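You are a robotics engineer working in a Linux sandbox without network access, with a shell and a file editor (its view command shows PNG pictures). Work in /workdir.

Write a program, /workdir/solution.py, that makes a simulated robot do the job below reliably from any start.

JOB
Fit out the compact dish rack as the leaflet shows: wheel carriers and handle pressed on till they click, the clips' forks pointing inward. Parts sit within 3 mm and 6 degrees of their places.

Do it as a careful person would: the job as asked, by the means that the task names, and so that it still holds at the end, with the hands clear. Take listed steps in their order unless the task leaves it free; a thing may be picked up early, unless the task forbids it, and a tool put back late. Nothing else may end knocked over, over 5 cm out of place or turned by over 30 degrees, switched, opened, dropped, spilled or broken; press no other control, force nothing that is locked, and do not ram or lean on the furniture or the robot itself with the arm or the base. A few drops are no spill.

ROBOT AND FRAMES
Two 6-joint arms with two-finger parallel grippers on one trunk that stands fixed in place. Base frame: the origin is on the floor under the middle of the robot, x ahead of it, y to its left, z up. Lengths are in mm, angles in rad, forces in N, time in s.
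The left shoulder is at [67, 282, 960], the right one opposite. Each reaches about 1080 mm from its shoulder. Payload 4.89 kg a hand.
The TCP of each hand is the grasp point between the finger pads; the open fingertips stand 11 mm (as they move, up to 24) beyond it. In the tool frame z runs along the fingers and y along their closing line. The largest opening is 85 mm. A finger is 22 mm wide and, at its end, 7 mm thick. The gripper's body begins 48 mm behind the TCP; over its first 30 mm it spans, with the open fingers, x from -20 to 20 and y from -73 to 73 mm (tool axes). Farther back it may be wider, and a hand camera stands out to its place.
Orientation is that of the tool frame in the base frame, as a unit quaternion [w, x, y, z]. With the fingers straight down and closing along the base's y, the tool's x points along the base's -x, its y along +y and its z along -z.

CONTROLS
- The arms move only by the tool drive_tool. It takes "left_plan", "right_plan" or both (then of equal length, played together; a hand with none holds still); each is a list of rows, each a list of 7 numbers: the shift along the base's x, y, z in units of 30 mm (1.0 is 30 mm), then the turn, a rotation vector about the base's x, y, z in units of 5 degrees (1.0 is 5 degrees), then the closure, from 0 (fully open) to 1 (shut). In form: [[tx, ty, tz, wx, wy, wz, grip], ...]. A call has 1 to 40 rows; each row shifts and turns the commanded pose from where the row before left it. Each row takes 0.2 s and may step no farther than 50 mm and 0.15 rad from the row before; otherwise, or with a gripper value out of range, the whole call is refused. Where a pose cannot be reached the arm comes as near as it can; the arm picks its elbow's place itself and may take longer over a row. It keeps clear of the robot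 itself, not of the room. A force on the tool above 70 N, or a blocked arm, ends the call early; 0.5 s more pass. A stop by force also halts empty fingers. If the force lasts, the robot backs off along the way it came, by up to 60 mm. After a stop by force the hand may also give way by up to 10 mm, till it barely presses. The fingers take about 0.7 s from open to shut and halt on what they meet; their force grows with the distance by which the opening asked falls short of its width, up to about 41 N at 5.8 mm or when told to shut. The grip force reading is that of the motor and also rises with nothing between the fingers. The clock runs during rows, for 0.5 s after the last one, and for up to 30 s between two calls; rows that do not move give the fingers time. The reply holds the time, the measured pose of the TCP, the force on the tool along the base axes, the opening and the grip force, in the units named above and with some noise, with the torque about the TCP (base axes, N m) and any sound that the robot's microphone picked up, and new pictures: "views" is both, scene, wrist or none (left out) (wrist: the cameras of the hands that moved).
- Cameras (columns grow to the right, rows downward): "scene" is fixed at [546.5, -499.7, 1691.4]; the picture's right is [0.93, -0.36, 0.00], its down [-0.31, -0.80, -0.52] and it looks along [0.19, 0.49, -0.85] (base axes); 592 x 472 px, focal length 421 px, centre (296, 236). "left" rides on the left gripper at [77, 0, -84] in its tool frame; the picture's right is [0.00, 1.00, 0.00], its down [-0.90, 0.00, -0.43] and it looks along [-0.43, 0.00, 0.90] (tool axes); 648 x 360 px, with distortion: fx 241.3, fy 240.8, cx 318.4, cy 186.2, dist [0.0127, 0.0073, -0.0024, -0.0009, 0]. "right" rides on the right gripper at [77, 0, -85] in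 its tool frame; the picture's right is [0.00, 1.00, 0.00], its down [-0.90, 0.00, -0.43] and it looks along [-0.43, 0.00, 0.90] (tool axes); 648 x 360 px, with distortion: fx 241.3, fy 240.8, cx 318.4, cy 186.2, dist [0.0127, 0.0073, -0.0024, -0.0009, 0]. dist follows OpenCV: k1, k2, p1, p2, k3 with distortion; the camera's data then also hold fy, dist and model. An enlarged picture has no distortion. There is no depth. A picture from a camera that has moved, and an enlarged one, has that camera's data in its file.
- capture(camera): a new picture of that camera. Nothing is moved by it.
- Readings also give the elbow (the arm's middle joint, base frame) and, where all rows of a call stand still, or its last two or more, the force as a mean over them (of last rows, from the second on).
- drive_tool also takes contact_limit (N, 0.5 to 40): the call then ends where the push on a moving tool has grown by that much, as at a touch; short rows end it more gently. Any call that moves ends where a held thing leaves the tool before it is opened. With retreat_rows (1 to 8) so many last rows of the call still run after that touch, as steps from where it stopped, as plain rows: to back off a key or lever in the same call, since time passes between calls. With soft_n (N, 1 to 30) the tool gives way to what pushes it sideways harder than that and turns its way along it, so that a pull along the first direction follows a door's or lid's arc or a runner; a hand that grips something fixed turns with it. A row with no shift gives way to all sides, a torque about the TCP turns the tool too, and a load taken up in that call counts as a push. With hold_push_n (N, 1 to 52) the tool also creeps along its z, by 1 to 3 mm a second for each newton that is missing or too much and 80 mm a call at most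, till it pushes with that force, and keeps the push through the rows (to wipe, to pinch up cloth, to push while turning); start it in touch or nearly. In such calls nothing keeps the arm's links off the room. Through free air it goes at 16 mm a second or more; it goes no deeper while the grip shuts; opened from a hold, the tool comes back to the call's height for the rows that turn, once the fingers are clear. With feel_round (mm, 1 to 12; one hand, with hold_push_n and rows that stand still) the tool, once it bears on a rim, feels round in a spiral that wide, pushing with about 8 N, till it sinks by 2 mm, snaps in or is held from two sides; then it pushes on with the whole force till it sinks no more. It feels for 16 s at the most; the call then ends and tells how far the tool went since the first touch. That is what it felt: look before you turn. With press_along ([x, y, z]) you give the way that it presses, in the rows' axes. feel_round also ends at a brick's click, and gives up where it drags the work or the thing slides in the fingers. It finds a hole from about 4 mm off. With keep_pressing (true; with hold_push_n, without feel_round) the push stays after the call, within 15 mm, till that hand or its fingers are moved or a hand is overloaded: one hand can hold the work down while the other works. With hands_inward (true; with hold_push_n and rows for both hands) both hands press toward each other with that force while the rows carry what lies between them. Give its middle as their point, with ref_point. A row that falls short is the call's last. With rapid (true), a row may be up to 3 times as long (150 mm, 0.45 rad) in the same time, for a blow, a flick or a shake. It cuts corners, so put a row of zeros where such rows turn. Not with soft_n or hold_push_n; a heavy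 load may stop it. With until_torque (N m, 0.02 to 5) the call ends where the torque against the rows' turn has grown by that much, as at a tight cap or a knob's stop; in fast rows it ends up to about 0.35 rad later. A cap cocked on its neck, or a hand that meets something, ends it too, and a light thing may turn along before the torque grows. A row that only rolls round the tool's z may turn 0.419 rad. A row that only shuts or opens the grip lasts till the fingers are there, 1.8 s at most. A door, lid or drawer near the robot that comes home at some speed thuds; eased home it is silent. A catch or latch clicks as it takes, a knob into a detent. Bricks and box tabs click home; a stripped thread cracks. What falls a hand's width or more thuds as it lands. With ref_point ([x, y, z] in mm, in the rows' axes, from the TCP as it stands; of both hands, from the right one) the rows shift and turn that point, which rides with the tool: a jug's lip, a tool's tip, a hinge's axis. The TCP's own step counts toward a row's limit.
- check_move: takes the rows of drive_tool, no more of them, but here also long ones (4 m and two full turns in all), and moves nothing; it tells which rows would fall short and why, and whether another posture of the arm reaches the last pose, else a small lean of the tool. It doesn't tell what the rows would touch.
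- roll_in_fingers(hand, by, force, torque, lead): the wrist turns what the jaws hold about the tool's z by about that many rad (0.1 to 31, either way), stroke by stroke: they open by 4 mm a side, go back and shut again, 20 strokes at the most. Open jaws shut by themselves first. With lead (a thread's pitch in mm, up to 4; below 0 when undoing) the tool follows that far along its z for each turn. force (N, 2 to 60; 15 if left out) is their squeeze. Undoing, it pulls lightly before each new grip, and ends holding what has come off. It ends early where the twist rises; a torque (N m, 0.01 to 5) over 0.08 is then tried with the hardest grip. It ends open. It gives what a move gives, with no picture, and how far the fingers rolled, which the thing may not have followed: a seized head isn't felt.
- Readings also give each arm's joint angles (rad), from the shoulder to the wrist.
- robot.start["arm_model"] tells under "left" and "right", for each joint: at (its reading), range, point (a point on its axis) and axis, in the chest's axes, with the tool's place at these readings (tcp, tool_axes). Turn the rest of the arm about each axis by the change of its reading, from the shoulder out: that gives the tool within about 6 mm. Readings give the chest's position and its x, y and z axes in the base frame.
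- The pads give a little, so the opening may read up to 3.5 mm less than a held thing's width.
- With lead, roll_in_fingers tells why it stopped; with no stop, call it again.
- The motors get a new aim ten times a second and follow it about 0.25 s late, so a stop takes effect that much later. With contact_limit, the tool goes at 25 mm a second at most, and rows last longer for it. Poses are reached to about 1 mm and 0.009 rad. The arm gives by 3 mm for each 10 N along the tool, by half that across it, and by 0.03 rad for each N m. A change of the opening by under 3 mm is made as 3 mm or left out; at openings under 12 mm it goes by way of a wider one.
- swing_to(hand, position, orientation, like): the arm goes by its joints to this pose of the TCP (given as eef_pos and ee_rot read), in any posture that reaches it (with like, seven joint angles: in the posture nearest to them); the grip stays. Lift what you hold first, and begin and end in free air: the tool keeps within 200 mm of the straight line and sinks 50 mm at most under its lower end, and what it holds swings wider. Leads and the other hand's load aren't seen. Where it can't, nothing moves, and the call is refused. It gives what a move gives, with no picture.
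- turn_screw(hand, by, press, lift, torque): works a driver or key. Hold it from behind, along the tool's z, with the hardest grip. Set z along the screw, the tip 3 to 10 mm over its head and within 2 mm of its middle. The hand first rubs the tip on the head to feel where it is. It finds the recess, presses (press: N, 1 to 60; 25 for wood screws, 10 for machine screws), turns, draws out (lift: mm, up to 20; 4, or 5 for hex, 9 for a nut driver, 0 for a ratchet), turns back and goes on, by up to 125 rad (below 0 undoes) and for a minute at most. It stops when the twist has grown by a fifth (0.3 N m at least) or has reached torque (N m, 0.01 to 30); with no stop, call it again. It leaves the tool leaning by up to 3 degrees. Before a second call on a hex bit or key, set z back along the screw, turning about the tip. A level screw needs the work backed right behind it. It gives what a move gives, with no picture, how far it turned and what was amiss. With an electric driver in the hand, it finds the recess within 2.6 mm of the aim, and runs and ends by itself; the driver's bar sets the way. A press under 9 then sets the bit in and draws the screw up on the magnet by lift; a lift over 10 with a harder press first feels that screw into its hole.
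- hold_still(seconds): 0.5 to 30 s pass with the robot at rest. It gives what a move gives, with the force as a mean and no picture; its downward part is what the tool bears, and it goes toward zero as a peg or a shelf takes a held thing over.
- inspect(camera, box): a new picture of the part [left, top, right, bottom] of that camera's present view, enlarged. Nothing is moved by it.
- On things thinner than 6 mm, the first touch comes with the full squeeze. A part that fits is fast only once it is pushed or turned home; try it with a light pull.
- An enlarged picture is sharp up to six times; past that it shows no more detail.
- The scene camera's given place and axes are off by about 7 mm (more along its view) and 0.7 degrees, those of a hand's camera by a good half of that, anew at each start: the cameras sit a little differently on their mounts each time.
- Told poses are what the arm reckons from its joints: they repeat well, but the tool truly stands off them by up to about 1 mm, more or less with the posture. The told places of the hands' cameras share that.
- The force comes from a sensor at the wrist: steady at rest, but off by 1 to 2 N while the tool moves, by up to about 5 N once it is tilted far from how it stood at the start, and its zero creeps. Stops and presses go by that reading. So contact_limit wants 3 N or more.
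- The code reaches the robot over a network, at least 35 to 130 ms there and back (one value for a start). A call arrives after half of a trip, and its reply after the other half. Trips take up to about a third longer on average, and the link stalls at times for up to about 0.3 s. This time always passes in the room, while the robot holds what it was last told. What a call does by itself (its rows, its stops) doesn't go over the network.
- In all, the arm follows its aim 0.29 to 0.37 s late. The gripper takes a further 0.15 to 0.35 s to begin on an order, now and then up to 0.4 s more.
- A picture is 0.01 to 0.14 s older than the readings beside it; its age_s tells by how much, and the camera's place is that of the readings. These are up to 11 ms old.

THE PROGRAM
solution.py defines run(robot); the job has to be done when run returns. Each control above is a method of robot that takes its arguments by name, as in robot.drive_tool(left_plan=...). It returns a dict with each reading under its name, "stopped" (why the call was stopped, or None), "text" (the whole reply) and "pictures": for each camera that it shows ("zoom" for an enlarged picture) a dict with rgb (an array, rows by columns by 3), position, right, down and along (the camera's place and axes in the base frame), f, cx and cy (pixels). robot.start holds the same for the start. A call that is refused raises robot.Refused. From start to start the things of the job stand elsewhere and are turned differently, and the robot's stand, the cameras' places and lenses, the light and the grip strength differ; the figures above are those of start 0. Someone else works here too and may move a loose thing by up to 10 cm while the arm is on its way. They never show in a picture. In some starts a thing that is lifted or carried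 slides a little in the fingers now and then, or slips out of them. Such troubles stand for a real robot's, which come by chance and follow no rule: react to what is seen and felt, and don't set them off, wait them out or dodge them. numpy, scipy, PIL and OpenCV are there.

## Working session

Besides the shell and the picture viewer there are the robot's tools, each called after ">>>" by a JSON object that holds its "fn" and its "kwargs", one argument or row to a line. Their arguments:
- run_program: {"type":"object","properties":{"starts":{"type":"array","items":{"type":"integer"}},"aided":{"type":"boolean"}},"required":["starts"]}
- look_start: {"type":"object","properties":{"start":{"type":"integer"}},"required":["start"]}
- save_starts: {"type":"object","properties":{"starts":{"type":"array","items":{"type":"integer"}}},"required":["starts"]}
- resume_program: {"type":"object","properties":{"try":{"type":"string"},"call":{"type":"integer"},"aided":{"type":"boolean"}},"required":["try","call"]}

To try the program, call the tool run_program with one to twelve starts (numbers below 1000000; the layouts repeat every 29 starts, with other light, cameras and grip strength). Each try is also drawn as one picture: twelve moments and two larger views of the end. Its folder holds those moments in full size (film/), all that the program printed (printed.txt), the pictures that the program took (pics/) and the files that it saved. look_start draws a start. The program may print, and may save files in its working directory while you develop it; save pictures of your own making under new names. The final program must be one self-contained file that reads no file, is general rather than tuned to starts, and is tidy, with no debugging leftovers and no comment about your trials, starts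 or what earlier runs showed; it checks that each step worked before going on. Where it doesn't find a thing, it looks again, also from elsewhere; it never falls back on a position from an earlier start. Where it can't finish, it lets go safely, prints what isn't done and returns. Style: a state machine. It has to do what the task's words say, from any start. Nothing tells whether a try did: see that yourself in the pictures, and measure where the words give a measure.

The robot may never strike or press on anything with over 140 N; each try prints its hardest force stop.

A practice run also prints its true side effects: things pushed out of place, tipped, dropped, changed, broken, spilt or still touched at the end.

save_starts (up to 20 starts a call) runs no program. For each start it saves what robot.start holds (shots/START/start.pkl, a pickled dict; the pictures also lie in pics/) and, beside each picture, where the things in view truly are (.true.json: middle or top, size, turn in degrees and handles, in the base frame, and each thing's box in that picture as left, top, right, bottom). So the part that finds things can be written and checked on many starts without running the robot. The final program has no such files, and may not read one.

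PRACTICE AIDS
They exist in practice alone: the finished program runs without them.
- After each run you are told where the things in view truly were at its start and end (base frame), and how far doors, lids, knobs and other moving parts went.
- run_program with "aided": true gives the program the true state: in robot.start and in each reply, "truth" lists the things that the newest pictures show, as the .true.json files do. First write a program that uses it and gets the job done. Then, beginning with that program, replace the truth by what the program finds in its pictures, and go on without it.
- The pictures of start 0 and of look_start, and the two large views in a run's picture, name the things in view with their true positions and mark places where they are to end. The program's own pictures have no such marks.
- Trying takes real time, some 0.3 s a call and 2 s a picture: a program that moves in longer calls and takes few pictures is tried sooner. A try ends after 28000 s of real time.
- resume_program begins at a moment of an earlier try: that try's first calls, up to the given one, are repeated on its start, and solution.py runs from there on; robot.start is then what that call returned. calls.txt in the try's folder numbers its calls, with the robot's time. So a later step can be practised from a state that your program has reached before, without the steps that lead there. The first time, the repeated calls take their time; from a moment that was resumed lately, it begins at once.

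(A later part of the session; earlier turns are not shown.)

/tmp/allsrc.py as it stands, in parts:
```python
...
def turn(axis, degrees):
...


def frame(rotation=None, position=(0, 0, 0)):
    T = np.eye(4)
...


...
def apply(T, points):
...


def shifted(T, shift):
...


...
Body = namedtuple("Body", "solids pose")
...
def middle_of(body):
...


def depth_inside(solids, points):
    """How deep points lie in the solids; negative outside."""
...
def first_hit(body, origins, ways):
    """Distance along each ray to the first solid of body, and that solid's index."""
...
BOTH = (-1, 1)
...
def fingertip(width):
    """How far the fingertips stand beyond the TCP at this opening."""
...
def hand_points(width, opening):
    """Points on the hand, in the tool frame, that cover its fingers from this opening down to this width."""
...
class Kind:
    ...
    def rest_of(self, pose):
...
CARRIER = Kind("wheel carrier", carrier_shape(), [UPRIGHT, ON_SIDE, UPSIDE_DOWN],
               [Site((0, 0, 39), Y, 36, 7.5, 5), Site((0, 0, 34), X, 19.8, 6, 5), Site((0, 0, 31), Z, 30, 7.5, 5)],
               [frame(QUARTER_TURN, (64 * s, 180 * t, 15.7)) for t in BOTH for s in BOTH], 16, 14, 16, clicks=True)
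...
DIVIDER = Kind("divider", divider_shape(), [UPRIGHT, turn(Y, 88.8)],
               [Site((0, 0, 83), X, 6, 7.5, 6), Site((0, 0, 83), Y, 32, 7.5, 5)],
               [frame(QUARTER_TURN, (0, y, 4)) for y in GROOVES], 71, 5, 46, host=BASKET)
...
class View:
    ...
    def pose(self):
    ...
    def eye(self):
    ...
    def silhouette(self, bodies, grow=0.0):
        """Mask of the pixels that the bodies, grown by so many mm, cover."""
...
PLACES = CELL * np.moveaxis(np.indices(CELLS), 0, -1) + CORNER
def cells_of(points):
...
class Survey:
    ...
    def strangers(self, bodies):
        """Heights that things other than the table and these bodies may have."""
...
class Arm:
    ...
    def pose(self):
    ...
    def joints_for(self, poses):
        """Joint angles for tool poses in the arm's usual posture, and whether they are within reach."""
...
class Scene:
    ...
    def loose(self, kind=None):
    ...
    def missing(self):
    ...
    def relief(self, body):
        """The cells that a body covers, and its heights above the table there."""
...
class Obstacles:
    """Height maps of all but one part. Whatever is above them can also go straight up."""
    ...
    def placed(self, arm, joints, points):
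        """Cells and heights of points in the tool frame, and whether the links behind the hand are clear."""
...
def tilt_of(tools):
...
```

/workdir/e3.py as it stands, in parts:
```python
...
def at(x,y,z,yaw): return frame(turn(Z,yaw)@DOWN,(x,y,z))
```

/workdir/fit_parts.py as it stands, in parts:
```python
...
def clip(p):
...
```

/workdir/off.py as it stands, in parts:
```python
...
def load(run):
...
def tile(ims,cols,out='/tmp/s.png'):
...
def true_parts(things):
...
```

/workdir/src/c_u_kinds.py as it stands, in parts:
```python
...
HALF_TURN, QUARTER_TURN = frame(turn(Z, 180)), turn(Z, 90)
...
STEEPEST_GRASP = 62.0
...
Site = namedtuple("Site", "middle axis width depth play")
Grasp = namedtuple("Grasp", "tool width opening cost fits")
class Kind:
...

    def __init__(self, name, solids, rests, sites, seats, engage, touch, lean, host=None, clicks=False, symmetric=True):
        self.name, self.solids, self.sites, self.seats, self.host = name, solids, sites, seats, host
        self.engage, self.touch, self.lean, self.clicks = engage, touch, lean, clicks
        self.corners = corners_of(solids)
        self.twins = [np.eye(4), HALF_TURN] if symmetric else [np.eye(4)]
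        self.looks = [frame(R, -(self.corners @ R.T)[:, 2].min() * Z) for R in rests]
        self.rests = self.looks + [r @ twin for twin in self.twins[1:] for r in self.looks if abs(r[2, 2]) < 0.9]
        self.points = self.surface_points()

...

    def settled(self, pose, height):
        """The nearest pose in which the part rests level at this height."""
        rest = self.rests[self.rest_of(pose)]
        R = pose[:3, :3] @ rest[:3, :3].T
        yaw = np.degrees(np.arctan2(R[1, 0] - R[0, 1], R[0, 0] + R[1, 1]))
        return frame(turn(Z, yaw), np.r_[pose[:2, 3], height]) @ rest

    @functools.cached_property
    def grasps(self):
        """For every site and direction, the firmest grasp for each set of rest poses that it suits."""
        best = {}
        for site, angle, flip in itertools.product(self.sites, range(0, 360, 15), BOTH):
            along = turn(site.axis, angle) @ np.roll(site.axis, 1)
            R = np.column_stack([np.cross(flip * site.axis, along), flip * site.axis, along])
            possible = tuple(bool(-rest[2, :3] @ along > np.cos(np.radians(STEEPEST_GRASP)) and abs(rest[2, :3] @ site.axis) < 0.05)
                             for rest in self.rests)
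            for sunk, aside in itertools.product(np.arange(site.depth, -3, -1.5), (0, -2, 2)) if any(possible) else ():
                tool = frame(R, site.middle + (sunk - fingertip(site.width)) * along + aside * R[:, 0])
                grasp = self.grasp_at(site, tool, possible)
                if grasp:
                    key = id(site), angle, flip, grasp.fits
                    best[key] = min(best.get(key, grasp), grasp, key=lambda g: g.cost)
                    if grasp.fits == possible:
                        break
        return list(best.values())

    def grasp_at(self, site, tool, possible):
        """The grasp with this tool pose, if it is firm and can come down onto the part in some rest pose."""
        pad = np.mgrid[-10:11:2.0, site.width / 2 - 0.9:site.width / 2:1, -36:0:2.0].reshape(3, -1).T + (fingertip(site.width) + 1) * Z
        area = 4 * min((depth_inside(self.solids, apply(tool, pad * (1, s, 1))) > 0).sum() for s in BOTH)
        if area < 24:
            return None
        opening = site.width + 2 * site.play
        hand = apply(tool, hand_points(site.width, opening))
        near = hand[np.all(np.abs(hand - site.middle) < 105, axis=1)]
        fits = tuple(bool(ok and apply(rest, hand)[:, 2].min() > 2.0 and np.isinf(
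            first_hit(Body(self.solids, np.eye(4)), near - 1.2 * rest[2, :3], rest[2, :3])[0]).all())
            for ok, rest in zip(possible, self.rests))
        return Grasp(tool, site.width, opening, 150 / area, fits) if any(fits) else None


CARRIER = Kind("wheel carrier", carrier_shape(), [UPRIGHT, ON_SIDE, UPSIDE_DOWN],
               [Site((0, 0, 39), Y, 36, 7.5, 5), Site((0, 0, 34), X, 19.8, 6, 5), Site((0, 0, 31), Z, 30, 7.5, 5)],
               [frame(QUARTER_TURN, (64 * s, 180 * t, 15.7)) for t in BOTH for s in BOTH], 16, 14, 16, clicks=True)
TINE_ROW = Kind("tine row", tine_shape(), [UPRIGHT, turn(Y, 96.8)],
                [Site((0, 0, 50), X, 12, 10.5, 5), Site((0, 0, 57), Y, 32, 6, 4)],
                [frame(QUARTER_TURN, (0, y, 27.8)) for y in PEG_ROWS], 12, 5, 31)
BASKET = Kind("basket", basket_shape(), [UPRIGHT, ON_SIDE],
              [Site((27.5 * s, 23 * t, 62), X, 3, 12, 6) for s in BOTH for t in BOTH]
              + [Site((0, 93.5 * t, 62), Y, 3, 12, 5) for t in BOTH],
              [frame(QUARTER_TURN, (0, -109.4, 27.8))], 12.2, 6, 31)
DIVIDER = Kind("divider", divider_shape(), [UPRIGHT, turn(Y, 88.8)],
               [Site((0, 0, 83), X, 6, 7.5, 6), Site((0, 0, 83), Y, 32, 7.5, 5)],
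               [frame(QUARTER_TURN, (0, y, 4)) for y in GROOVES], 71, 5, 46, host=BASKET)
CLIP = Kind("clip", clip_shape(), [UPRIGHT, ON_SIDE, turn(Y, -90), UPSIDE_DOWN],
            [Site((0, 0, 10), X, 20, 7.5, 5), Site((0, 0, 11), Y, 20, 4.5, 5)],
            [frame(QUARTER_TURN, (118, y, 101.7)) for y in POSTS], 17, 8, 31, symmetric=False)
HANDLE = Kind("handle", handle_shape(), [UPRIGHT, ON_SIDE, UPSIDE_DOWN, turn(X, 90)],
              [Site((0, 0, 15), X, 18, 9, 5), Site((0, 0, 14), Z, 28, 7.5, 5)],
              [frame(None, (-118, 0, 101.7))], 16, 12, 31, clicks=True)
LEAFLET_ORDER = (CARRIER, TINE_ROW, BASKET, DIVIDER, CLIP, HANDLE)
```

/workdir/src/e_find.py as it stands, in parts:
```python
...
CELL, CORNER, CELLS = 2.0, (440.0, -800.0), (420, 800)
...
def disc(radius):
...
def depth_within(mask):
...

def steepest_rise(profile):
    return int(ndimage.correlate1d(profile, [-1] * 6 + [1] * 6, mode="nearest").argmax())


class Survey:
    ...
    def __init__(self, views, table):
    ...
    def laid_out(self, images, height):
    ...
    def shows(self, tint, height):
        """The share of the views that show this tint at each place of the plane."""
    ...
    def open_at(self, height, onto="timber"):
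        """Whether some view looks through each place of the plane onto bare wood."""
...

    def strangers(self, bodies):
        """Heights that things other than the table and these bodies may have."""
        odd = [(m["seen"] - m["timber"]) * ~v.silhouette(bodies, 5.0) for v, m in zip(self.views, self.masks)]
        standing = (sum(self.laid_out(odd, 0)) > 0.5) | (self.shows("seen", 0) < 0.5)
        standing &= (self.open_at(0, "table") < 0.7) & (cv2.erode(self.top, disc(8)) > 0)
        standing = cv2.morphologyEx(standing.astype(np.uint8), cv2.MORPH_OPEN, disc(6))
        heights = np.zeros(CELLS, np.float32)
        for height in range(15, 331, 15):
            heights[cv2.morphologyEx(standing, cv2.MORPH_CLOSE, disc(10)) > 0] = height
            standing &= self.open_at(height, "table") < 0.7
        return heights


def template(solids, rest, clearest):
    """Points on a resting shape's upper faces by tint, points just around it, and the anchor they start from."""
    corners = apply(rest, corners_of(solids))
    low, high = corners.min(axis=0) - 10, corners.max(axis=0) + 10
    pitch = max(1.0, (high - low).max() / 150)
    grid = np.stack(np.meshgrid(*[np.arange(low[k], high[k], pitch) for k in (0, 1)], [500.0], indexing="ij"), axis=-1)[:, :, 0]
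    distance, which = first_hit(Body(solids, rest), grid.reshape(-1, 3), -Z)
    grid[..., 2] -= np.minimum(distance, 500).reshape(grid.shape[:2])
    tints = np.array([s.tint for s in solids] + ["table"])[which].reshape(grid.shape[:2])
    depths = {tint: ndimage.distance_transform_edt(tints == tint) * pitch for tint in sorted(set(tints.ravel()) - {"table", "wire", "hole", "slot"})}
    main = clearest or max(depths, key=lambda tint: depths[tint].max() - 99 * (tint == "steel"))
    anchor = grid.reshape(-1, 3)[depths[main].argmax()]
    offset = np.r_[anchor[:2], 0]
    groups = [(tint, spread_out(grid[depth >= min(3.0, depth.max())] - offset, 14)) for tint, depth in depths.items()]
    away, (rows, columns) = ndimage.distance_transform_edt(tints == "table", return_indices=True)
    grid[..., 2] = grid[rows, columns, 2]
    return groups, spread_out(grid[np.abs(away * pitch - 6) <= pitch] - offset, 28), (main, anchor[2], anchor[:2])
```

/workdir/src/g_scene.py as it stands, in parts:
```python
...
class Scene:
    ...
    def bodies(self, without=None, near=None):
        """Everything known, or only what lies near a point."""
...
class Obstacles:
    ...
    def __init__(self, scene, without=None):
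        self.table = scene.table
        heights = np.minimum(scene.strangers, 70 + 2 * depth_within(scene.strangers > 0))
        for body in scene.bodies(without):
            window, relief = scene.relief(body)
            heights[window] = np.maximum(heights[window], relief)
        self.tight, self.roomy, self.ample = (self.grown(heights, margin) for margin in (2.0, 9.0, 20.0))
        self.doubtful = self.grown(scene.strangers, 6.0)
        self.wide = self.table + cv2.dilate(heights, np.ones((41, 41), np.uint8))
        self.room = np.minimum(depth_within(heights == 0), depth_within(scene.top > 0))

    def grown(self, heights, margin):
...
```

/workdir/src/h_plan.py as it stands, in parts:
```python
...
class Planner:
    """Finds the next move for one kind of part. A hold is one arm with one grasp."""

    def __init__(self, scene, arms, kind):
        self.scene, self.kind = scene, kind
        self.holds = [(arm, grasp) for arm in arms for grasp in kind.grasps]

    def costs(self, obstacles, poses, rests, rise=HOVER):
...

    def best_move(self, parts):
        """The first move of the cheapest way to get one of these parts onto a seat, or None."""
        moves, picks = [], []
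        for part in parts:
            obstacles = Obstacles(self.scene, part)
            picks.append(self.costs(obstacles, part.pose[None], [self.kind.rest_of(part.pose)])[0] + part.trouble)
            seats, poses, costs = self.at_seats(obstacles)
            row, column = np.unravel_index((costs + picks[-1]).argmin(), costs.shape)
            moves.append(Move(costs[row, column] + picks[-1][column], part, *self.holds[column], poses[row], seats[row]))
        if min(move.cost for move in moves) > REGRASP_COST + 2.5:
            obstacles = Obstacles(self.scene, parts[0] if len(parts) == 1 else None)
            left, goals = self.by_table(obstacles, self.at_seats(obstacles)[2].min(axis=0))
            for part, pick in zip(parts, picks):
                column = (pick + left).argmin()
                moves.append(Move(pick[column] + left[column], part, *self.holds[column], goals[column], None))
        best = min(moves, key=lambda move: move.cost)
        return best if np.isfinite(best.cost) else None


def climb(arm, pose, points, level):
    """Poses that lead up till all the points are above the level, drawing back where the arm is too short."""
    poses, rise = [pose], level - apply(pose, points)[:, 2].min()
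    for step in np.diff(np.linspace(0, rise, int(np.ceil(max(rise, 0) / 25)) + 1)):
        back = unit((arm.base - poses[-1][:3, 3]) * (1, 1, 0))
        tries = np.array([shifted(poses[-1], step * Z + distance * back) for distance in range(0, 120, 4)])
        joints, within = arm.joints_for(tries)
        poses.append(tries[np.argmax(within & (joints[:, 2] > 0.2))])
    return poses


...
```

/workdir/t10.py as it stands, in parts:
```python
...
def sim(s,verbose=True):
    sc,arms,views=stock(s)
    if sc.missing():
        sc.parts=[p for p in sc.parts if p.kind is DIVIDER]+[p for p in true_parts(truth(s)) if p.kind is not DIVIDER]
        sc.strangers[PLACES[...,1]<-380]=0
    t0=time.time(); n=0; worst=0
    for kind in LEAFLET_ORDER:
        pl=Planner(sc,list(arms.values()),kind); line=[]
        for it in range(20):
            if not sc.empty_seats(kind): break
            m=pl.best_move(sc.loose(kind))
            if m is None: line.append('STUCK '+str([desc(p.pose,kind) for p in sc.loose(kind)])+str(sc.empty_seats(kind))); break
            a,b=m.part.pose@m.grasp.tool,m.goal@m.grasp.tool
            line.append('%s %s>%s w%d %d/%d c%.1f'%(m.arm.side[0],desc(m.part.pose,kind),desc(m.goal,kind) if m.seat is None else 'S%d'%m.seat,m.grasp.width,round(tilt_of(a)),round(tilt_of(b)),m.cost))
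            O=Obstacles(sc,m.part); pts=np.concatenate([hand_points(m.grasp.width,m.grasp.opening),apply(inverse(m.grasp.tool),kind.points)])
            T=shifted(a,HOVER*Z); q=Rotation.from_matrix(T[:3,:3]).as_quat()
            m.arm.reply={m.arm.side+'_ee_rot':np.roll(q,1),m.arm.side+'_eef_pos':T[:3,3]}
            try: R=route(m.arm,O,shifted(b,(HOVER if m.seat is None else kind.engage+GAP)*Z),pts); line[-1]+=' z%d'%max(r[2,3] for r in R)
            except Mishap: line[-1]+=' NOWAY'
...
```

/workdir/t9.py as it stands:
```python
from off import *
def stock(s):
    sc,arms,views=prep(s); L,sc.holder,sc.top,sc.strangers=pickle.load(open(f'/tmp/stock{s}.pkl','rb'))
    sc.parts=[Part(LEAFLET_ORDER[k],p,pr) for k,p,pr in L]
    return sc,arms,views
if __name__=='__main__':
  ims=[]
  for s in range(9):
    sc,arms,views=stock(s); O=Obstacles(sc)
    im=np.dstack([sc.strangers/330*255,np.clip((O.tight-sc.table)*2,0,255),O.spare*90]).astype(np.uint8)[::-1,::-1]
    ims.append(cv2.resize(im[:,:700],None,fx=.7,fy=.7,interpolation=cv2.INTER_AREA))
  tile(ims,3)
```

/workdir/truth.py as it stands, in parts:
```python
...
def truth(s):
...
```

```bash
cd /workdir && export OMP_NUM_THREADS=1 && cat > t11.py <<'E'
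from t10 import *
def why(s,kind,xy):
    sc,arms,views=stock(s)
    if sc.missing(): sc.parts=[p for p in sc.parts if p.kind is DIVIDER]+[p for p in true_parts(truth(s)) if p.kind is not DIVIDER]; sc.strangers[PLACES[...,1]<-380]=0
    part=min(sc.loose(kind),key=lambda p:np.linalg.norm(p.pose[:2,3]-xy)); sc.parts=[p for p in sc.parts if p.kind is not kind or p is part]
    O=Obstacles(sc,part); r=kind.rest_of(part.pose); print('start',s,'mid',middle_of(part.body),'Z dir',part.pose[:3,2],'Y dir',part.pose[:3,1])
    best=[]
    for a in arms.values():
        for g in kind.grasps:
            if not g.fits[r]: continue
            T=part.pose@g.tool; j,ok=a.joints_for(T[None]); ok2=a.joints_for(shifted(T,60*Z)[None])[1]
            if j[0,2]<.1: continue
            cells,h,clear=O.placed(a,j,hand_points(g.width,g.opening)); pen=(O.tight[cells]-h)[0]; k=pen.argmax()
            best.append((pen[k],'  %s w%d tilt %d dir %d elbow %.2f roll %.2f ok %d%d links %d pen %.0f n %d at tool %s'%(a.side[0],g.width,tilt_of(T),np.degrees(np.arctan2(T[1,2],T[0,2])),j[0,2],j[0,5],ok[0],ok2[0],clear[0],pen[k],(pen>0).sum(),hand_points(g.width,g.opening)[k].round()),(pen>0).sum()))
    for b in sorted(best,key=lambda b:b[2])[:6]: print(b[1])
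    im=np.dstack([np.clip((O.tight-sc.table)*2,0,255)]*3).astype(np.uint8); w,rel=sc.relief(part.body); im[w][rel>0]=(255,0,0)
    c=cells_of(part.pose[:3,3]); im=np.pad(im,((100,100),(100,100),(0,0)))[c[0]:c[0]+200,c[1]:c[1]+200]
    return cv2.resize(im[::-1,::-1],None,fx=2,fy=2)
if __name__=='__main__':
  tile([why(2,CARRIER,(984,29)),why(3,CARRIER,(998,-128)),why(5,CARRIER,(979,1)),why(7,CARRIER,(937,-188)),why(7,CARRIER,(586,-178)),why(9,CARRIER,(959,-177))],3)
E
python3 t11.py
```

```text
start 2 mid [969.8   22.1  750.65] Z dir [-0.88 -0.48  0.  ] Y dir [ 0.48 -0.88  0.  ]
  r w36 tilt 14 dir 28 elbow 0.22 roll 0.19 ok 10 links 1 pen 50 n 19 at tool [ 16.  59. -24.]
  r w36 tilt 14 dir 28 elbow 0.22 roll -2.95 ok 10 links 1 pen 50 n 19 at tool [-16. -59. -24.]
  l w30 tilt 30 dir -61 elbow 0.59 roll 2.32 ok 11 links 1 pen 62 n 26 at tool [-16.  56. -23.]
  l w30 tilt 30 dir -61 elbow 0.59 roll -0.82 ok 11 links 1 pen 62 n 34 at tool [ 16. -56. -23.]
  l w36 tilt 29 dir 28 elbow 0.38 roll 0.83 ok 11 links 1 pen 63 n 37 at tool [ 16.  52. -24.]
  l w36 tilt 29 dir 28 elbow 0.39 roll 0.83 ok 11 links 1 pen 60 n 37 at tool [ 16.  52. -24.]
start 3 mid [ 978.22 -132.42  750.19] Z dir [-0.98 -0.22  0.  ] Y dir [ 0.22 -0.98  0.  ]
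  r w36 tilt 14 dir 12 elbow 0.71 roll 0.06 ok 11 links 1 pen 2 n 2 at tool [ 62.  -6. -83.]
  r w36 tilt 14 dir 12 elbow 0.71 roll -3.08 ok 00 links 1 pen 2 n 2 at tool [-20. -54. -52.]
  r w36 tilt 29 dir 12 elbow 1.01 roll 0.06 ok 11 links 1 pen 47 n 19 at tool [ 18.  59. -41.]
  r w36 tilt 29 dir 12 elbow 1.02 roll 0.06 ok 11 links 1 pen 44 n 20 at tool [ 18.  59. -41.]
  r w36 tilt 29 dir 12 elbow 1.01 roll -3.08 ok 00 links 1 pen 47 n 21 at tool [-18. -59. -41.]
  r w36 tilt 29 dir 12 elbow 1.02 roll -3.08 ok 00 links 1 pen 44 n 24 at tool [-18. -59. -41.]
start 5 mid [968.66 -10.46 750.37] Z dir [-0.68 -0.73 -0.  ] Y dir [ 0.73 -0.68  0.  ]
  r w36 tilt 15 dir 46 elbow 0.37 roll 0.57 ok 11 links 1 pen 50 n 15 at tool [ 16.  59. -24.]
  r w36 tilt 15 dir 46 elbow 0.37 roll -2.58 ok 11 links 1 pen 50 n 15 at tool [-16. -59. -24.]
  l w30 tilt 30 dir -43 elbow 0.61 roll -0.43 ok 11 links 1 pen 56 n 19 at tool [ 16. -57. -30.]
  l w30 tilt 30 dir -43 elbow 0.61 roll 2.71 ok 11 links 1 pen 56 n 20 at tool [-16.  57. -30.]
  r w36 tilt 30 dir 46 elbow 0.79 roll 0.56 ok 11 links 1 pen 63 n 21 at tool [ 16.  52. -24.]
  r w36 tilt 30 dir 46 elbow 0.80 roll 0.56 ok 11 links 1 pen 60 n 21 at tool [ 16.  46. -24.]
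start 7 mid [ 957.82 -184.88  750.39] Z dir [ 0.98  0.2  -0.  ] Y dir [-0.2   0.98 -0.  ]
start 7 mid [ 609.59 -177.54  750.41] Z dir [1.   0.04 0.  ] Y dir [-0.04  1.    0.  ]
  r w30 tilt 30 dir 92 elbow 1.95 roll 1.66 ok 11 links 1 pen 12 n 7 at tool [ -5. -27.  24.]
  r w30 tilt 30 dir 92 elbow 1.95 roll -1.48 ok 11 links 1 pen 12 n 7 at tool [ 5. 27. 24.]
  l w30 tilt 15 dir 92 elbow 0.73 roll 2.35 ok 11 links 1 pen 16 n 8 at tool [ -8. -27.  24.]
  l w30 tilt 15 dir 92 elbow 0.73 roll -0.80 ok 11 links 1 pen 16 n 8 at tool [ 8. 27. 24.]
  r w30 tilt 15 dir 92 elbow 1.91 roll 1.54 ok 11 links 1 pen 16 n 8 at tool [ -8. -27.  24.]
  r w30 tilt 15 dir 92 elbow 1.91 roll -1.60 ok 11 links 1 pen 16 n 8 at tool [ 8. 27. 24.]
start 9 mid [ 937.95 -179.27  750.  ] Z dir [-0.99 -0.1   0.  ] Y dir [-0.1   0.99  0.  ]
  r w36 tilt 14 dir 6 elbow 1.01 roll 3.13 ok 00 links 1 pen 62 n 57 at tool [-11. -30.  -9.]
  r w36 tilt 14 dir 6 elbow 1.01 roll -0.02 ok 11 links 1 pen 62 n 64 at tool [11. 30. -9.]
  r w36 tilt 30 dir 6 elbow 1.24 roll 3.13 ok 00 links 1 pen 78 n 107 at tool [-11. -30.  -4.]
  r w36 tilt 30 dir 6 elbow 1.25 roll 3.13 ok 00 links 1 pen 79 n 121 at tool [-11. -30.   1.]
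  r w36 tilt 30 dir 6 elbow 1.24 roll -0.02 ok 11 links 1 pen 78 n 123 at tool [11. 30. -4.]
  r w30 tilt 15 dir -84 elbow 0.33 roll -1.66 ok 11 links 1 pen 95 n 123 at tool [  8. -34.  18.]
```

View /tmp/s.png

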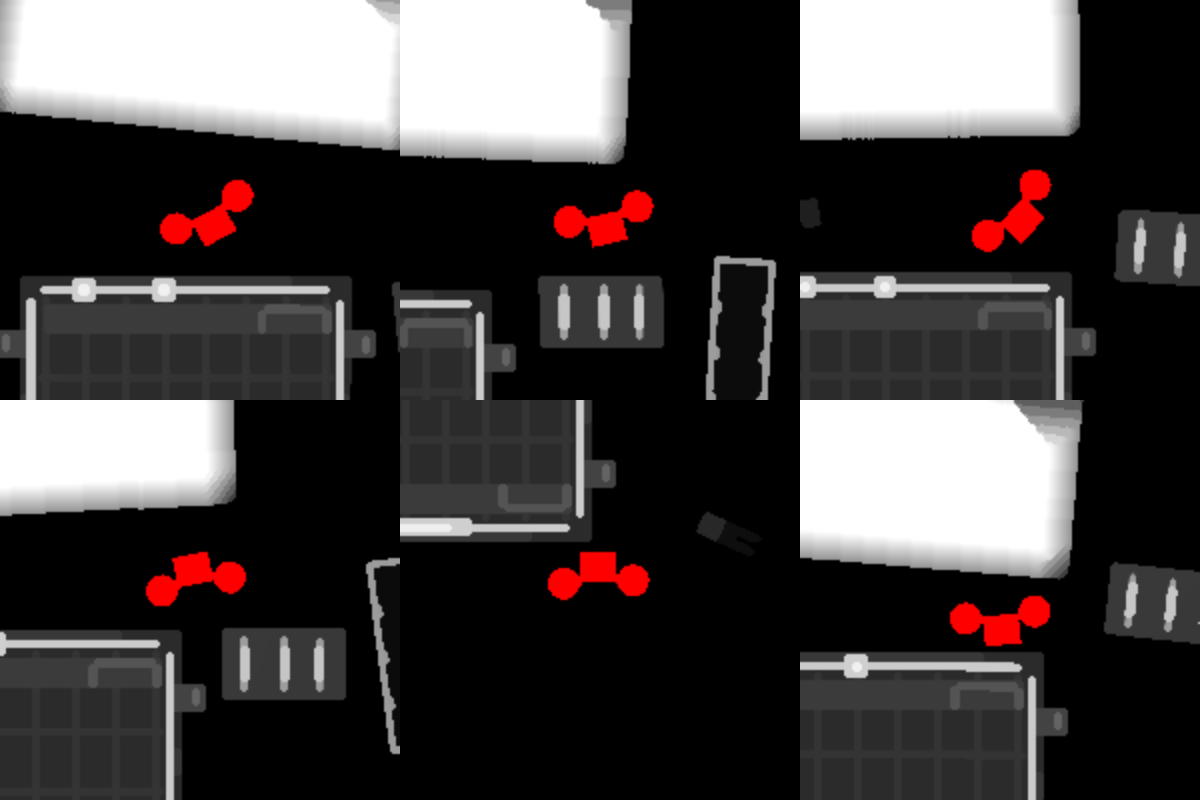

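```bash
cd /workdir && export OMP_NUM_THREADS=1 && python3 sheet.py /tmp/s.png 2 1.3 shots/9/pics/000_scene.png shots/2/pics/000_scene.png; cat shots/9/pics/000_scene.json shots/2/pics/000_scene.json
```

```text
{"position": [436.7, 61.9, 1915.8], "right": [-0.3017, -0.9534, 0.0], "down": [-0.9235, 0.2922, -0.2485], "along": [0.2369, -0.075, -0.9686], "f": 529.1, "cx": 296.0, "cy": 236.0, "age_s": 0.101}{"position": [519.4, 1095.7, 1741.2], "right": [-0.9611, -0.2763, 0.0], "down": [-0.1832, 0.6374, -0.7484], "along": [0.2068, -0.7193, -0.6632], "f": 648.4, "cx": 296.0, "cy": 236.0, "age_s": 0.038}
```

View /tmp/s.png

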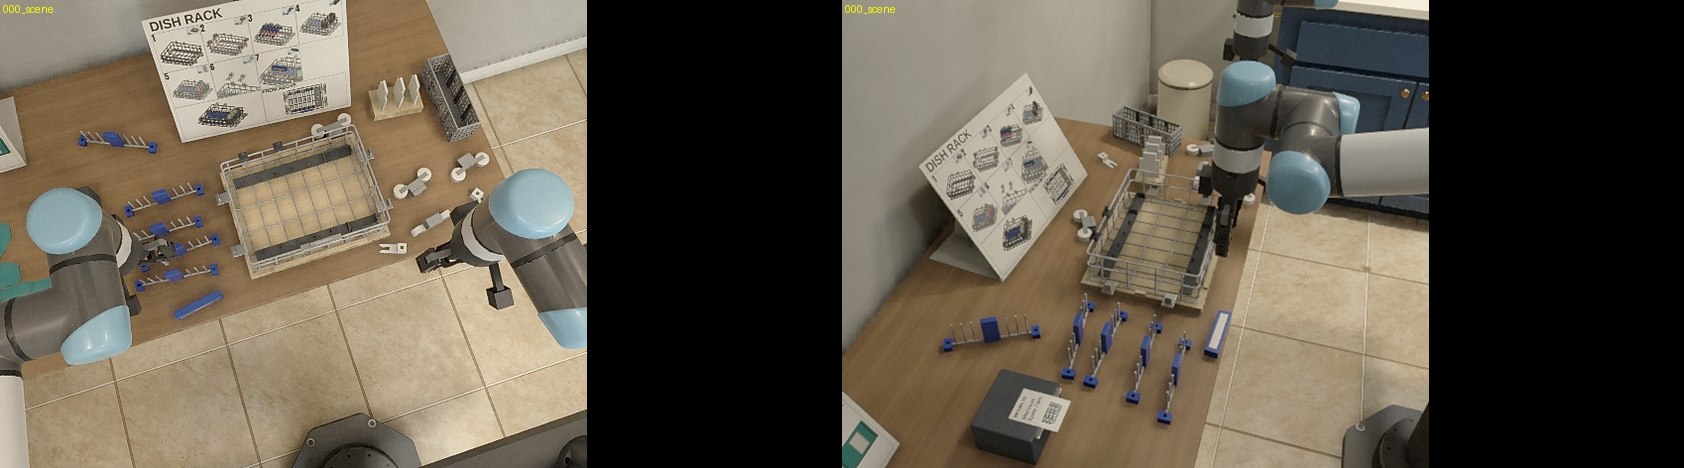

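```bash
cd /workdir && python3 - <<'E'
import numpy as np,json
c=json.load(open('shots/2/pics/000_scene.json')); R=np.array([c['right'],c['down'],c['along']]).T; o=np.array(c['position'])
ray=lambda u,v: R@np.array([(u/.992-296)/c['f'],(v/.992-236)/c['f'],1])
on=lambda r: o+r*(740-o[2])/r[2]
a,b=on(ray(163,280)),on(ray(245,173)); n=(a-b)/np.linalg.norm(a-b); print(a,b,np.linalg.norm(a-b))
for p,r in((a,ray(77,166)),(b,ray(185,73))):
    t=o+r*((p-o)@n)/(r@n); d=t-p; print(t,d,d[2]/np.hypot(*d[:2]))
E
```

```text
[1062.79065774  232.65220508  740.        ] [1021.39617782 -187.67708698  740.        ] 422.3626601975575
[1215.41166831  217.62192411 1002.08520481] [152.62101056 -15.03028096 262.08520481] 1.7089616609712137
[1166.4569877  -201.96283127  999.45169707] [145.06080987 -14.28574428 259.45169707] 1.7799612908135265
```

```bash
cd /workdir && export OMP_NUM_THREADS=1 && python3 - <<'E'
p='src/e_find.py'; s=open(p).read()
old=s[s.index("    def strangers"):s.index("def template")]
new='''    def strangers(self, bodies):
        """The likely and the greatest possible heights of things other than the table and these bodies.

        A wide pale thing is the leaflet, which leans back; others hide more than they fill.
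        """
        odd = [(m["seen"] - m["timber"]) * ~v.silhouette(bodies, 5.0) for v, m in zip(self.views, self.masks)]
        standing = (sum(self.laid_out(odd, 0)) > 0.5) | (self.shows("seen", 0) < 0.5)
        standing &= (self.open_at(0, "table") < 0.7) & (cv2.erode(self.top, disc(8)) > 0)
        standing, heights = opened(standing, 6), np.zeros(CELLS, np.float32)
        for height in range(15, 301, 15):
            heights[closed(standing, 10)] = height
            standing &= self.open_at(height, "table") < 0.7
        leaflet = depth_within(~opened(closed((heights > 0) & (self.shows("pale", 0) > 0.5), 20), 45)) < 25
        slope = 12 + 1.9 * CELL * np.cumsum(leaflet & (heights > 0), axis=0, dtype=np.float32)
        possible = np.where(leaflet, np.minimum(heights, slope), heights)
        return np.where(leaflet, possible, np.minimum(heights, 90 + 2 * depth_within(heights > 0))), possible


'''
s=s.replace(old,new)
s=s.replace('''def steepest_rise''','''def opened(mask, radius):
    return depth_within(depth_within(mask) <= radius) <= radius


def closed(mask, radius):
    return ~opened(~mask, radius)


def steepest_rise''')
open(p,'w').write(s)

p='src/g_scene.py'; s=open(p).read()
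s=s.replace("heights = np.minimum(scene.strangers, 70 + 2 * depth_within(scene.strangers > 0))","heights, possible = np.array(scene.strangers)")
s=s.replace("self.grown(scene.strangers, 6.0)","self.grown(possible, 6.0)")
s=s.replace("np.zeros(CELLS, np.float32)\n        self.parts","np.zeros((2, *CELLS), np.float32)\n        self.parts")
open(p,'w').write(s)

p='src/c_u_kinds.py'; s=open(p).read()
old=s[s.index("    @functools.cached_property\n    def grasps"):s.index("    def grasp_at")]
new='''    @functools.cached_property
    def grasps(self):
        return self.grasps_on(self.sites, 15, range(len(self.rests)), 2.0)

    @functools.lru_cache(maxsize=None)
    def spare_grasps(self, rest):
        """Many more grasps for one rest pose, to get a part out of a tight place."""
        return self.grasps_on(self.sites + self.spare_sites, 5, [rest], 1.0)

    def grasps_on(self, sites, step, rests, clearance):
        """For every site and direction, the firmest grasp for each set of these rest poses that it suits."""
        best = {}
        for (number, site), angle in itertools.product(enumerate(sites), range(0, 360, step)):
            along = turn(site.axis, angle) @ np.cross(site.axis, Y if site.axis[0] else X)
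            R = np.column_stack([np.cross(site.axis, along), site.axis, along])
            possible = tuple(bool(index in rests and abs(rest[2, :3] @ site.axis) < 0.05
                                  and -rest[2, :3] @ along > np.cos(np.radians(STEEPEST_GRASP)))
                             for index, rest in enumerate(self.rests))
            for sunk, aside in itertools.product(np.arange(site.depth, -3, -1.5), (0, -2, 2, -5, 5)) if any(possible) else ():
                tool = frame(R, site.middle + (sunk - fingertip(site.width)) * along + aside * R[:, 0])
                grasp = self.grasp_at(site, tool, possible, clearance)
                if grasp:
                    key = number, angle, grasp.fits
                    best[key] = min(best.get(key, grasp), grasp, key=lambda g: g.cost)
                    if grasp.fits == possible:
                        break
        return [grasp._replace(tool=grasp.tool @ flip) for grasp in best.values() for flip in (np.eye(4), HALF_TURN)]

'''
s=s.replace(old,new)
old=s[s.index("    def grasp_at"):s.index("CARRIER = ")]
new='''    def grasp_at(self, site, tool, possible, clearance):
        """The grasp with this tool pose, if it is firm and can come down onto the part in some rest pose."""
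        opening = site.width + 2 * site.play
        hand = apply(tool, hand_points(site.width, opening))
        possible = [ok and apply(rest, hand)[:, 2].min() > clearance for ok, rest in zip(possible, self.rests)]
        pad = np.mgrid[-10:11:2.0, site.width / 2 - 0.9:site.width / 2:1, -36:0:2.0].reshape(3, -1).T + (fingertip(site.width) + 1) * Z
        area = any(possible) and 4 * min((depth_inside(self.solids, apply(tool, pad * (1, s, 1))) > 0).sum() for s in BOTH)
        near = hand[np.all(np.abs(hand - site.middle) < 105, axis=1)]
        fits = tuple(bool(ok and area >= 20 and np.isinf(
            first_hit(Body(self.solids, np.eye(4)), near - 1.2 * rest[2, :3], rest[2, :3])[0]).all())
            for ok, rest in zip(possible, self.rests))
        return Grasp(tool, site.width, opening, 150 / area, fits) if any(fits) else None


'''
s=s.replace(old,new)
s=s.replace("def __init__(self, name, solids, rests, sites, seats, engage, touch, lean, host=None, clicks=False, symmetric=True):","def __init__(self, name, solids, rests, sites, spare_sites, seats, engage, touch, lean, host=None, clicks=False, symmetric=True):")
s=s.replace("        self.engage, self.touch, self.lean, self.clicks = engage, touch, lean, clicks\n","        self.spare_sites, self.engage, self.touch, self.lean, self.clicks = spare_sites, engage, touch, lean, clicks\n")
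s=s.replace('''Site((0, 0, 31), Z, 30, 7.5, 5)],
''','''Site((0, 0, 31), Z, 30, 7.5, 5)],
               [Site((0, 34.7 * s, 16), turn(X, a) @ Z, 32, 7.5, 4) for s in BOTH for a in range(-45, 46, 15)]
               + [Site((0, 32 * s, 19), X, 19.6, 7.5, 4) for s in BOTH],
''')
s=s.replace('''Site((0, 0, 57), Y, 32, 6, 4)],
''','''Site((0, 0, 57), Y, 32, 6, 4)],
                [Site((0, 0, 34), Z, 60, 4.5, 5)] + [Site((0, 85 * s, 7), X, 24, 6, 5) for s in BOTH],
''')
s=s.replace('''for t in BOTH],
              [frame(QUARTER_TURN, (0, -109.4''','''for t in BOTH],
              [Site((27.5 * s, 70 * t, 62), X, 3, 12, 5) for s in BOTH for t in BOTH] + [Site((0, 0, 37.5), Z, 75, 0, 4)],
              [frame(QUARTER_TURN, (0, -109.4''')
s=s.replace('''Site((0, 0, 83), Y, 32, 7.5, 5)],
''','''Site((0, 0, 83), Y, 32, 7.5, 5)], [],
''')
s=s.replace('''Site((0, 0, 11), Y, 20, 4.5, 5)],
''','''Site((0, 0, 11), Y, 20, 4.5, 5)],
            [Site((0, y, 3), X, 20, 3, 5) for y in (22, 36)] + [Site((0, 0, 9), Z, 18, 7.5, 5)],
''')
s=s.replace('''Site((0, 0, 14), Z, 28, 7.5, 5)],
''','''Site((0, 0, 14), Z, 28, 7.5, 5)],
              [Site((0, 38 * s, 14), axis, width, 7.5, 4) for s in BOTH for axis, width in ((X, 18), (Z, 28))],
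''')
open(p,'w').write(s)

p='src/h_plan.py'; s=open(p).read()
s=s.replace('''    def __init__(self, scene, arms, kind):
        self.scene, self.kind = scene, kind
        self.holds = [(arm, grasp) for arm in arms for grasp in kind.grasps]
''','''    def __init__(self, scene, kind, holds):
        self.scene, self.kind, self.holds = scene, kind, holds
''')
s=s.replace('''    def best_move(self, parts):''','''    def at_part(self, obstacles, part):
        return self.costs(obstacles, part.pose[None], [self.kind.rest_of(part.pose)])[0] + part.trouble

    def best_move(self, parts):''')
s=s.replace("self.costs(obstacles, part.pose[None], [self.kind.rest_of(part.pose)])[0] + part.trouble)\n            seats","self.at_part(obstacles, part))\n            seats")
s=s.replace('''def climb(''','''def next_move(scene, arms, kind):
    """Plans with the usual grasps, and also with the best spare ones for parts that those hardly get at."""
    holds, parts = list(itertools.product(arms, kind.grasps)), scene.loose(kind)
    picks = [Planner(scene, kind, holds).at_part(Obstacles(scene, part), part).min() for part in parts]
    move = Planner(scene, kind, holds).best_move(parts) if min(picks) < 5 else None
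    if move is None:
        for part in parts:
            spare = list(itertools.product(arms, kind.spare_grasps(kind.rest_of(part.pose))))
            costs = Planner(scene, kind, spare).at_part(Obstacles(scene, part), part)
            holds += [spare[k] for k in costs.argsort()[:8] if np.isfinite(costs[k])]
        move = Planner(scene, kind, holds).best_move(parts)
    return move


def climb(''')
open(p,'w').write(s)
E
sed -i 's/pl=Planner(sc,list(arms.values()),kind); line/line/; s/m=pl.best_move(sc.loose(kind))/m=next_move(sc,list(arms.values()),kind)/; s/sc.strangers\[PLACES\[...,1\]<-380\]=0/sc.strangers=np.array(sc.strangers)*(PLACES[...,1]>-380)/' t10.py t11.py
sed -i 's/sc.strangers\/330/sc.strangers[1]\/330/; s/O.spare\*90/np.clip(O.room*3,0,120)/' t9.py
(python3 t6.py 0 1 2 3 4 > /tmp/a.txt 2>&1 &  python3 t6.py 5 6 7 8 9 > /tmp/b.txt 2>&1; wait); python3 t9.py
```

```text
(no output)
```

```bash
cd /workdir && export OMP_NUM_THREADS=1 && (timeout 570 python3 t10.py 0 2 3 4 1 > /tmp/a.txt 2>&1 & timeout 570 python3 t10.py 5 7 9 6 8 > /tmp/b.txt 2>&1; wait);  grep -hE "STUCK|NOWAY|rack|Error|line|carrier" /tmp/a.txt /tmp/b.txt | cut -c1-700
```

```text
[('wheel carrier', 110, [0, 1, 2, 3]), ('tine row', 64, [0, 1, 2]), ('basket', 84, [0, 1, 2]), ('divider', 64, [1, 2]), ('clip', 66, [0, 1, 2, 3]), ('handle', 126, [0, 1, 2, 3, 4, 5])] 4.379634141921997
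   clip l r0(599,-70)>S1 w20 15/15 c4.2 z940 | STUCK ['r0(1091,-185)'][0]
0 rack [774.  45.] moves 20 time 39
   wheel r r0(743,-244)>S1 w36 0/0 c1.7 z925 | l r1(646,-208)>r0(638,600) w36 60/30 c8.3 z996 | l r0(638,600)>S0 w36 0/0 c1.7 z936 | r r1(770,-393)>r0(638,-218) w36 45/45 c8.8 z921 | l r0(638,-218)>S2 w36 0/0 c2.1 z929 | STUCK ['r1(984,29)'][3]
2 rack [775.  44.] moves 19 time 56
3 rack [775. 144.] moves 21 time 52
4 rack [775.  44.] moves 21 time 52
1 rack [825.  -5.] moves 21 time 25
[('wheel carrier', 110, [0, 1, 2, 3]), ('tine row', 64, [0, 1, 2]), ('basket', 84, [0, 1, 2]), ('divider', 64, [1, 2]), ('clip', 66, [0, 1, 2, 3]), ('handle', 126, [0, 1, 2, 3, 4, 5])] 4.493225812911987
   wheel l r0(694,-215)>S2 w36 0/0 c1.4 z936 | r r0(757,-177)>S0 w36 0/0 c1.7 z922 | r r0(843,-187)>S1 w36 0/0 c1.7 z922 | STUCK ['r1(979,1)'][3]
5 rack [774.  95.] moves 17 time 49
7 rack [775.  -5.] moves 21 time 53
9 rack [774. -57.] moves 21 time 40
6 rack [775.  45.] moves 20 time 52
8 rack [774. -55.] moves 19 time 45
```

View /tmp/s.png

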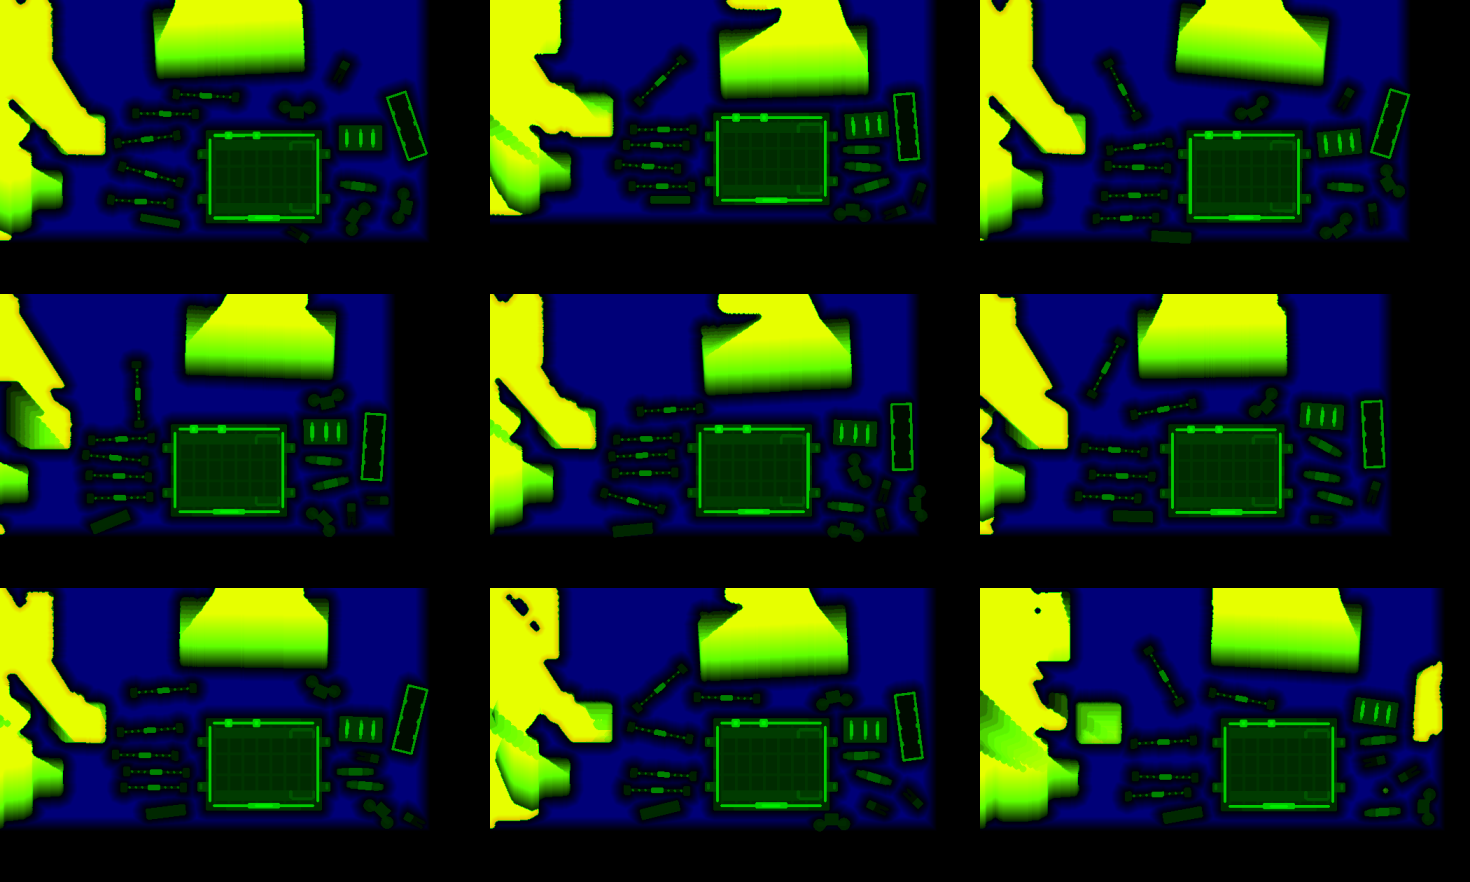

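```bash
cd /workdir && export OMP_NUM_THREADS=1 && sed -i 's/for g in kind.grasps:/for g in kind.spare_grasps(r):/; s/^  tile(.*/  tile([why(2,CARRIER,(984,29)),why(5,CARRIER,(979,1)),why(0,CLIP,(1091,-185))],3)/; s/key=lambda b:b\[2\])\[:6\]/key=lambda b:b[2])[:8]/' t11.py && time python3 t11.py
```

```text
start 2 mid [969.8   22.1  750.65] Z dir [-0.88 -0.48  0.  ] Y dir [ 0.48 -0.88  0.  ]
  l w32 tilt 35 dir -61 elbow 0.27 roll 2.36 ok 11 links 1 pen 38 n 7 at tool [-22.  79. -62.]
  l w32 tilt 30 dir -16 elbow 0.39 roll -3.13 ok 00 links 1 pen 33 n 8 at tool [-60.   0. -84.]
  l w32 tilt 35 dir -61 elbow 0.27 roll -0.78 ok 11 links 1 pen 38 n 8 at tool [ 22. -79. -62.]
  l w32 tilt 40 dir -61 elbow 0.41 roll 2.37 ok 11 links 1 pen 36 n 9 at tool [-11.  79. -62.]
  l w32 tilt 35 dir -16 elbow 0.53 roll 0.01 ok 11 links 1 pen 44 n 11 at tool [ 62.  18. -83.]
  l w32 tilt 30 dir -31 elbow 0.40 roll 2.89 ok 11 links 1 pen 33 n 11 at tool [-60.  15. -84.]
  l w32 tilt 30 dir -46 elbow 0.31 roll 2.63 ok 11 links 1 pen 33 n 11 at tool [-22.  79. -62.]
  r w32 tilt 35 dir -16 elbow 0.19 roll -0.57 ok 11 links 1 pen 44 n 11 at tool [ 62.  18. -83.]
start 5 mid [968.66 -10.46 750.37] Z dir [-0.68 -0.73 -0.  ] Y dir [ 0.73 -0.68  0.  ]
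  r w32 tilt 25 dir 1 elbow 0.22 roll 2.91 ok 11 links 1 pen 11 n 1 at tool [-60. -30. -99.]
  l w32 tilt 35 dir -43 elbow 0.30 roll 2.72 ok 11 links 1 pen 30 n 4 at tool [-60.  30. -99.]
  r w32 tilt 30 dir 1 elbow 0.44 roll 2.92 ok 11 links 1 pen 19 n 4 at tool [-60. -30. -99.]
  r w32 tilt 35 dir 1 elbow 0.56 roll 2.92 ok 11 links 1 pen 42 n 6 at tool [-60. -30. -84.]
  r w32 tilt 30 dir -13 elbow 0.21 roll 2.65 ok 11 links 1 pen 33 n 6 at tool [-60.  30. -84.]
  l w32 tilt 40 dir 1 elbow 0.23 roll -2.81 ok 11 links 1 pen 50 n 7 at tool [-60.   0. -84.]
  l w32 tilt 35 dir -28 elbow 0.36 roll 2.98 ok 00 links 1 pen 42 n 7 at tool [-60.  30. -84.]
  r w32 tilt 40 dir 1 elbow 0.64 roll 2.93 ok 11 links 0 pen 50 n 7 at tool [-60.   0. -84.]
start 0 mid [1074.17 -177.24  750.87] Z dir [ 0. -0.  1.] Y dir [-0.89  0.45  0.  ]
  r w20 tilt 49 dir -27 elbow 0.25 roll 2.63 ok 11 links 0 pen -2 n 0 at tool [-11. -18.  21.]
  r w20 tilt 44 dir -27 elbow 0.19 roll -0.54 ok 11 links 0 pen -2 n 0 at tool [ 8. 22. 25.]
  r w20 tilt 44 dir -27 elbow 0.19 roll 2.60 ok 11 links 0 pen -2 n 0 at tool [ -8. -22.  25.]
  r w20 tilt 49 dir -27 elbow 0.25 roll -0.51 ok 11 links 0 pen 78 n 2 at tool [ 106.   -6. -124.]
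real	0m4.625s
user	0m4.451s
sys	0m0.108s
```

```bash
cd /workdir
cat devtail.py e2.py e3.py; grep -n "feel_round\|snap" runs/009_start0/printed.txt | cut -c1-600 | head
```

```text
import pickle
np.set_printoptions(precision=2, suppress=True, linewidth=200)
class Rec:
    def __init__(s, robot):
        s._r = robot; s.start = robot.start; s.Refused = robot.Refused; s.log = [('start', {}, dict(robot.start))]
    def __getattr__(s, n):
        f = getattr(s._r, n)
        def g(**kw):
            r = f(**kw); s.log.append((n, kw, dict(r))); return r
        return g
    def save(s): pickle.dump(s.log, open('log.pkl', 'wb'))
def run(robot):
    robot=Rec(robot)
    arms=[Arm(robot,s) for s in ('left','right')]
    park=lambda a: go(a,frame(turn(Z,-25*a.inward)@DOWN,(430,-560*a.inward,1080)))
    park(arms[1])
    for a in arms:
        s=-a.inward
        for x,y,z,yaw,tilt in ((680,340,1090,0,0),(930,350,1090,-90,15),(880,100,1075,0,12),(690,60,1060,0,0),(770,60,1040,80,0)):
            go(a,frame(turn(Y,-tilt)@turn(Z,yaw*s)@DOWN,(x,40+y*s,z)))
            a.snap([81,0,567,270])
            if y==340: a.snap([130,144,518,360])
        park(a)
    robot.save()
def say(a,tag):
    r=a.reply
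    print(tag,'t',r['time'],'p',a.pose[:3,3],'F',a.force,'w',a.width,'stop',(r['stopped'] or '')[30:75],r.get('heard',''),[r[k] for k in r if 'went since' in k])
def go(a,T):
    q0=a.joints_for(a.aim)[0]; q1,ok=a.joints_for(T)
    n=int(max(2,np.abs(q1-q0).max()/.1,gap(a.aim,T)[0]/35))+1
    st=a.follow(a.links(np.linspace(q0,q1,n)[1:])[0])
    if st or not ok or gap(a.pose,T)[0]>1.5: print(a.side,ok,st,gap(a.pose,T),q1,a.reply[a.side+'_joint angles'])
def at(x,y,z,yaw): return frame(turn(Z,yaw)@DOWN,(x,y,z))
12:z805 t 27.4 p [ 711.2 -135.3  811.9] F [-3.3 -5.5 15.6] M [-0.06, 0.08, 0.0] w 36.0 g 40.4 stop None ['heard: snap'] ['heard']
```

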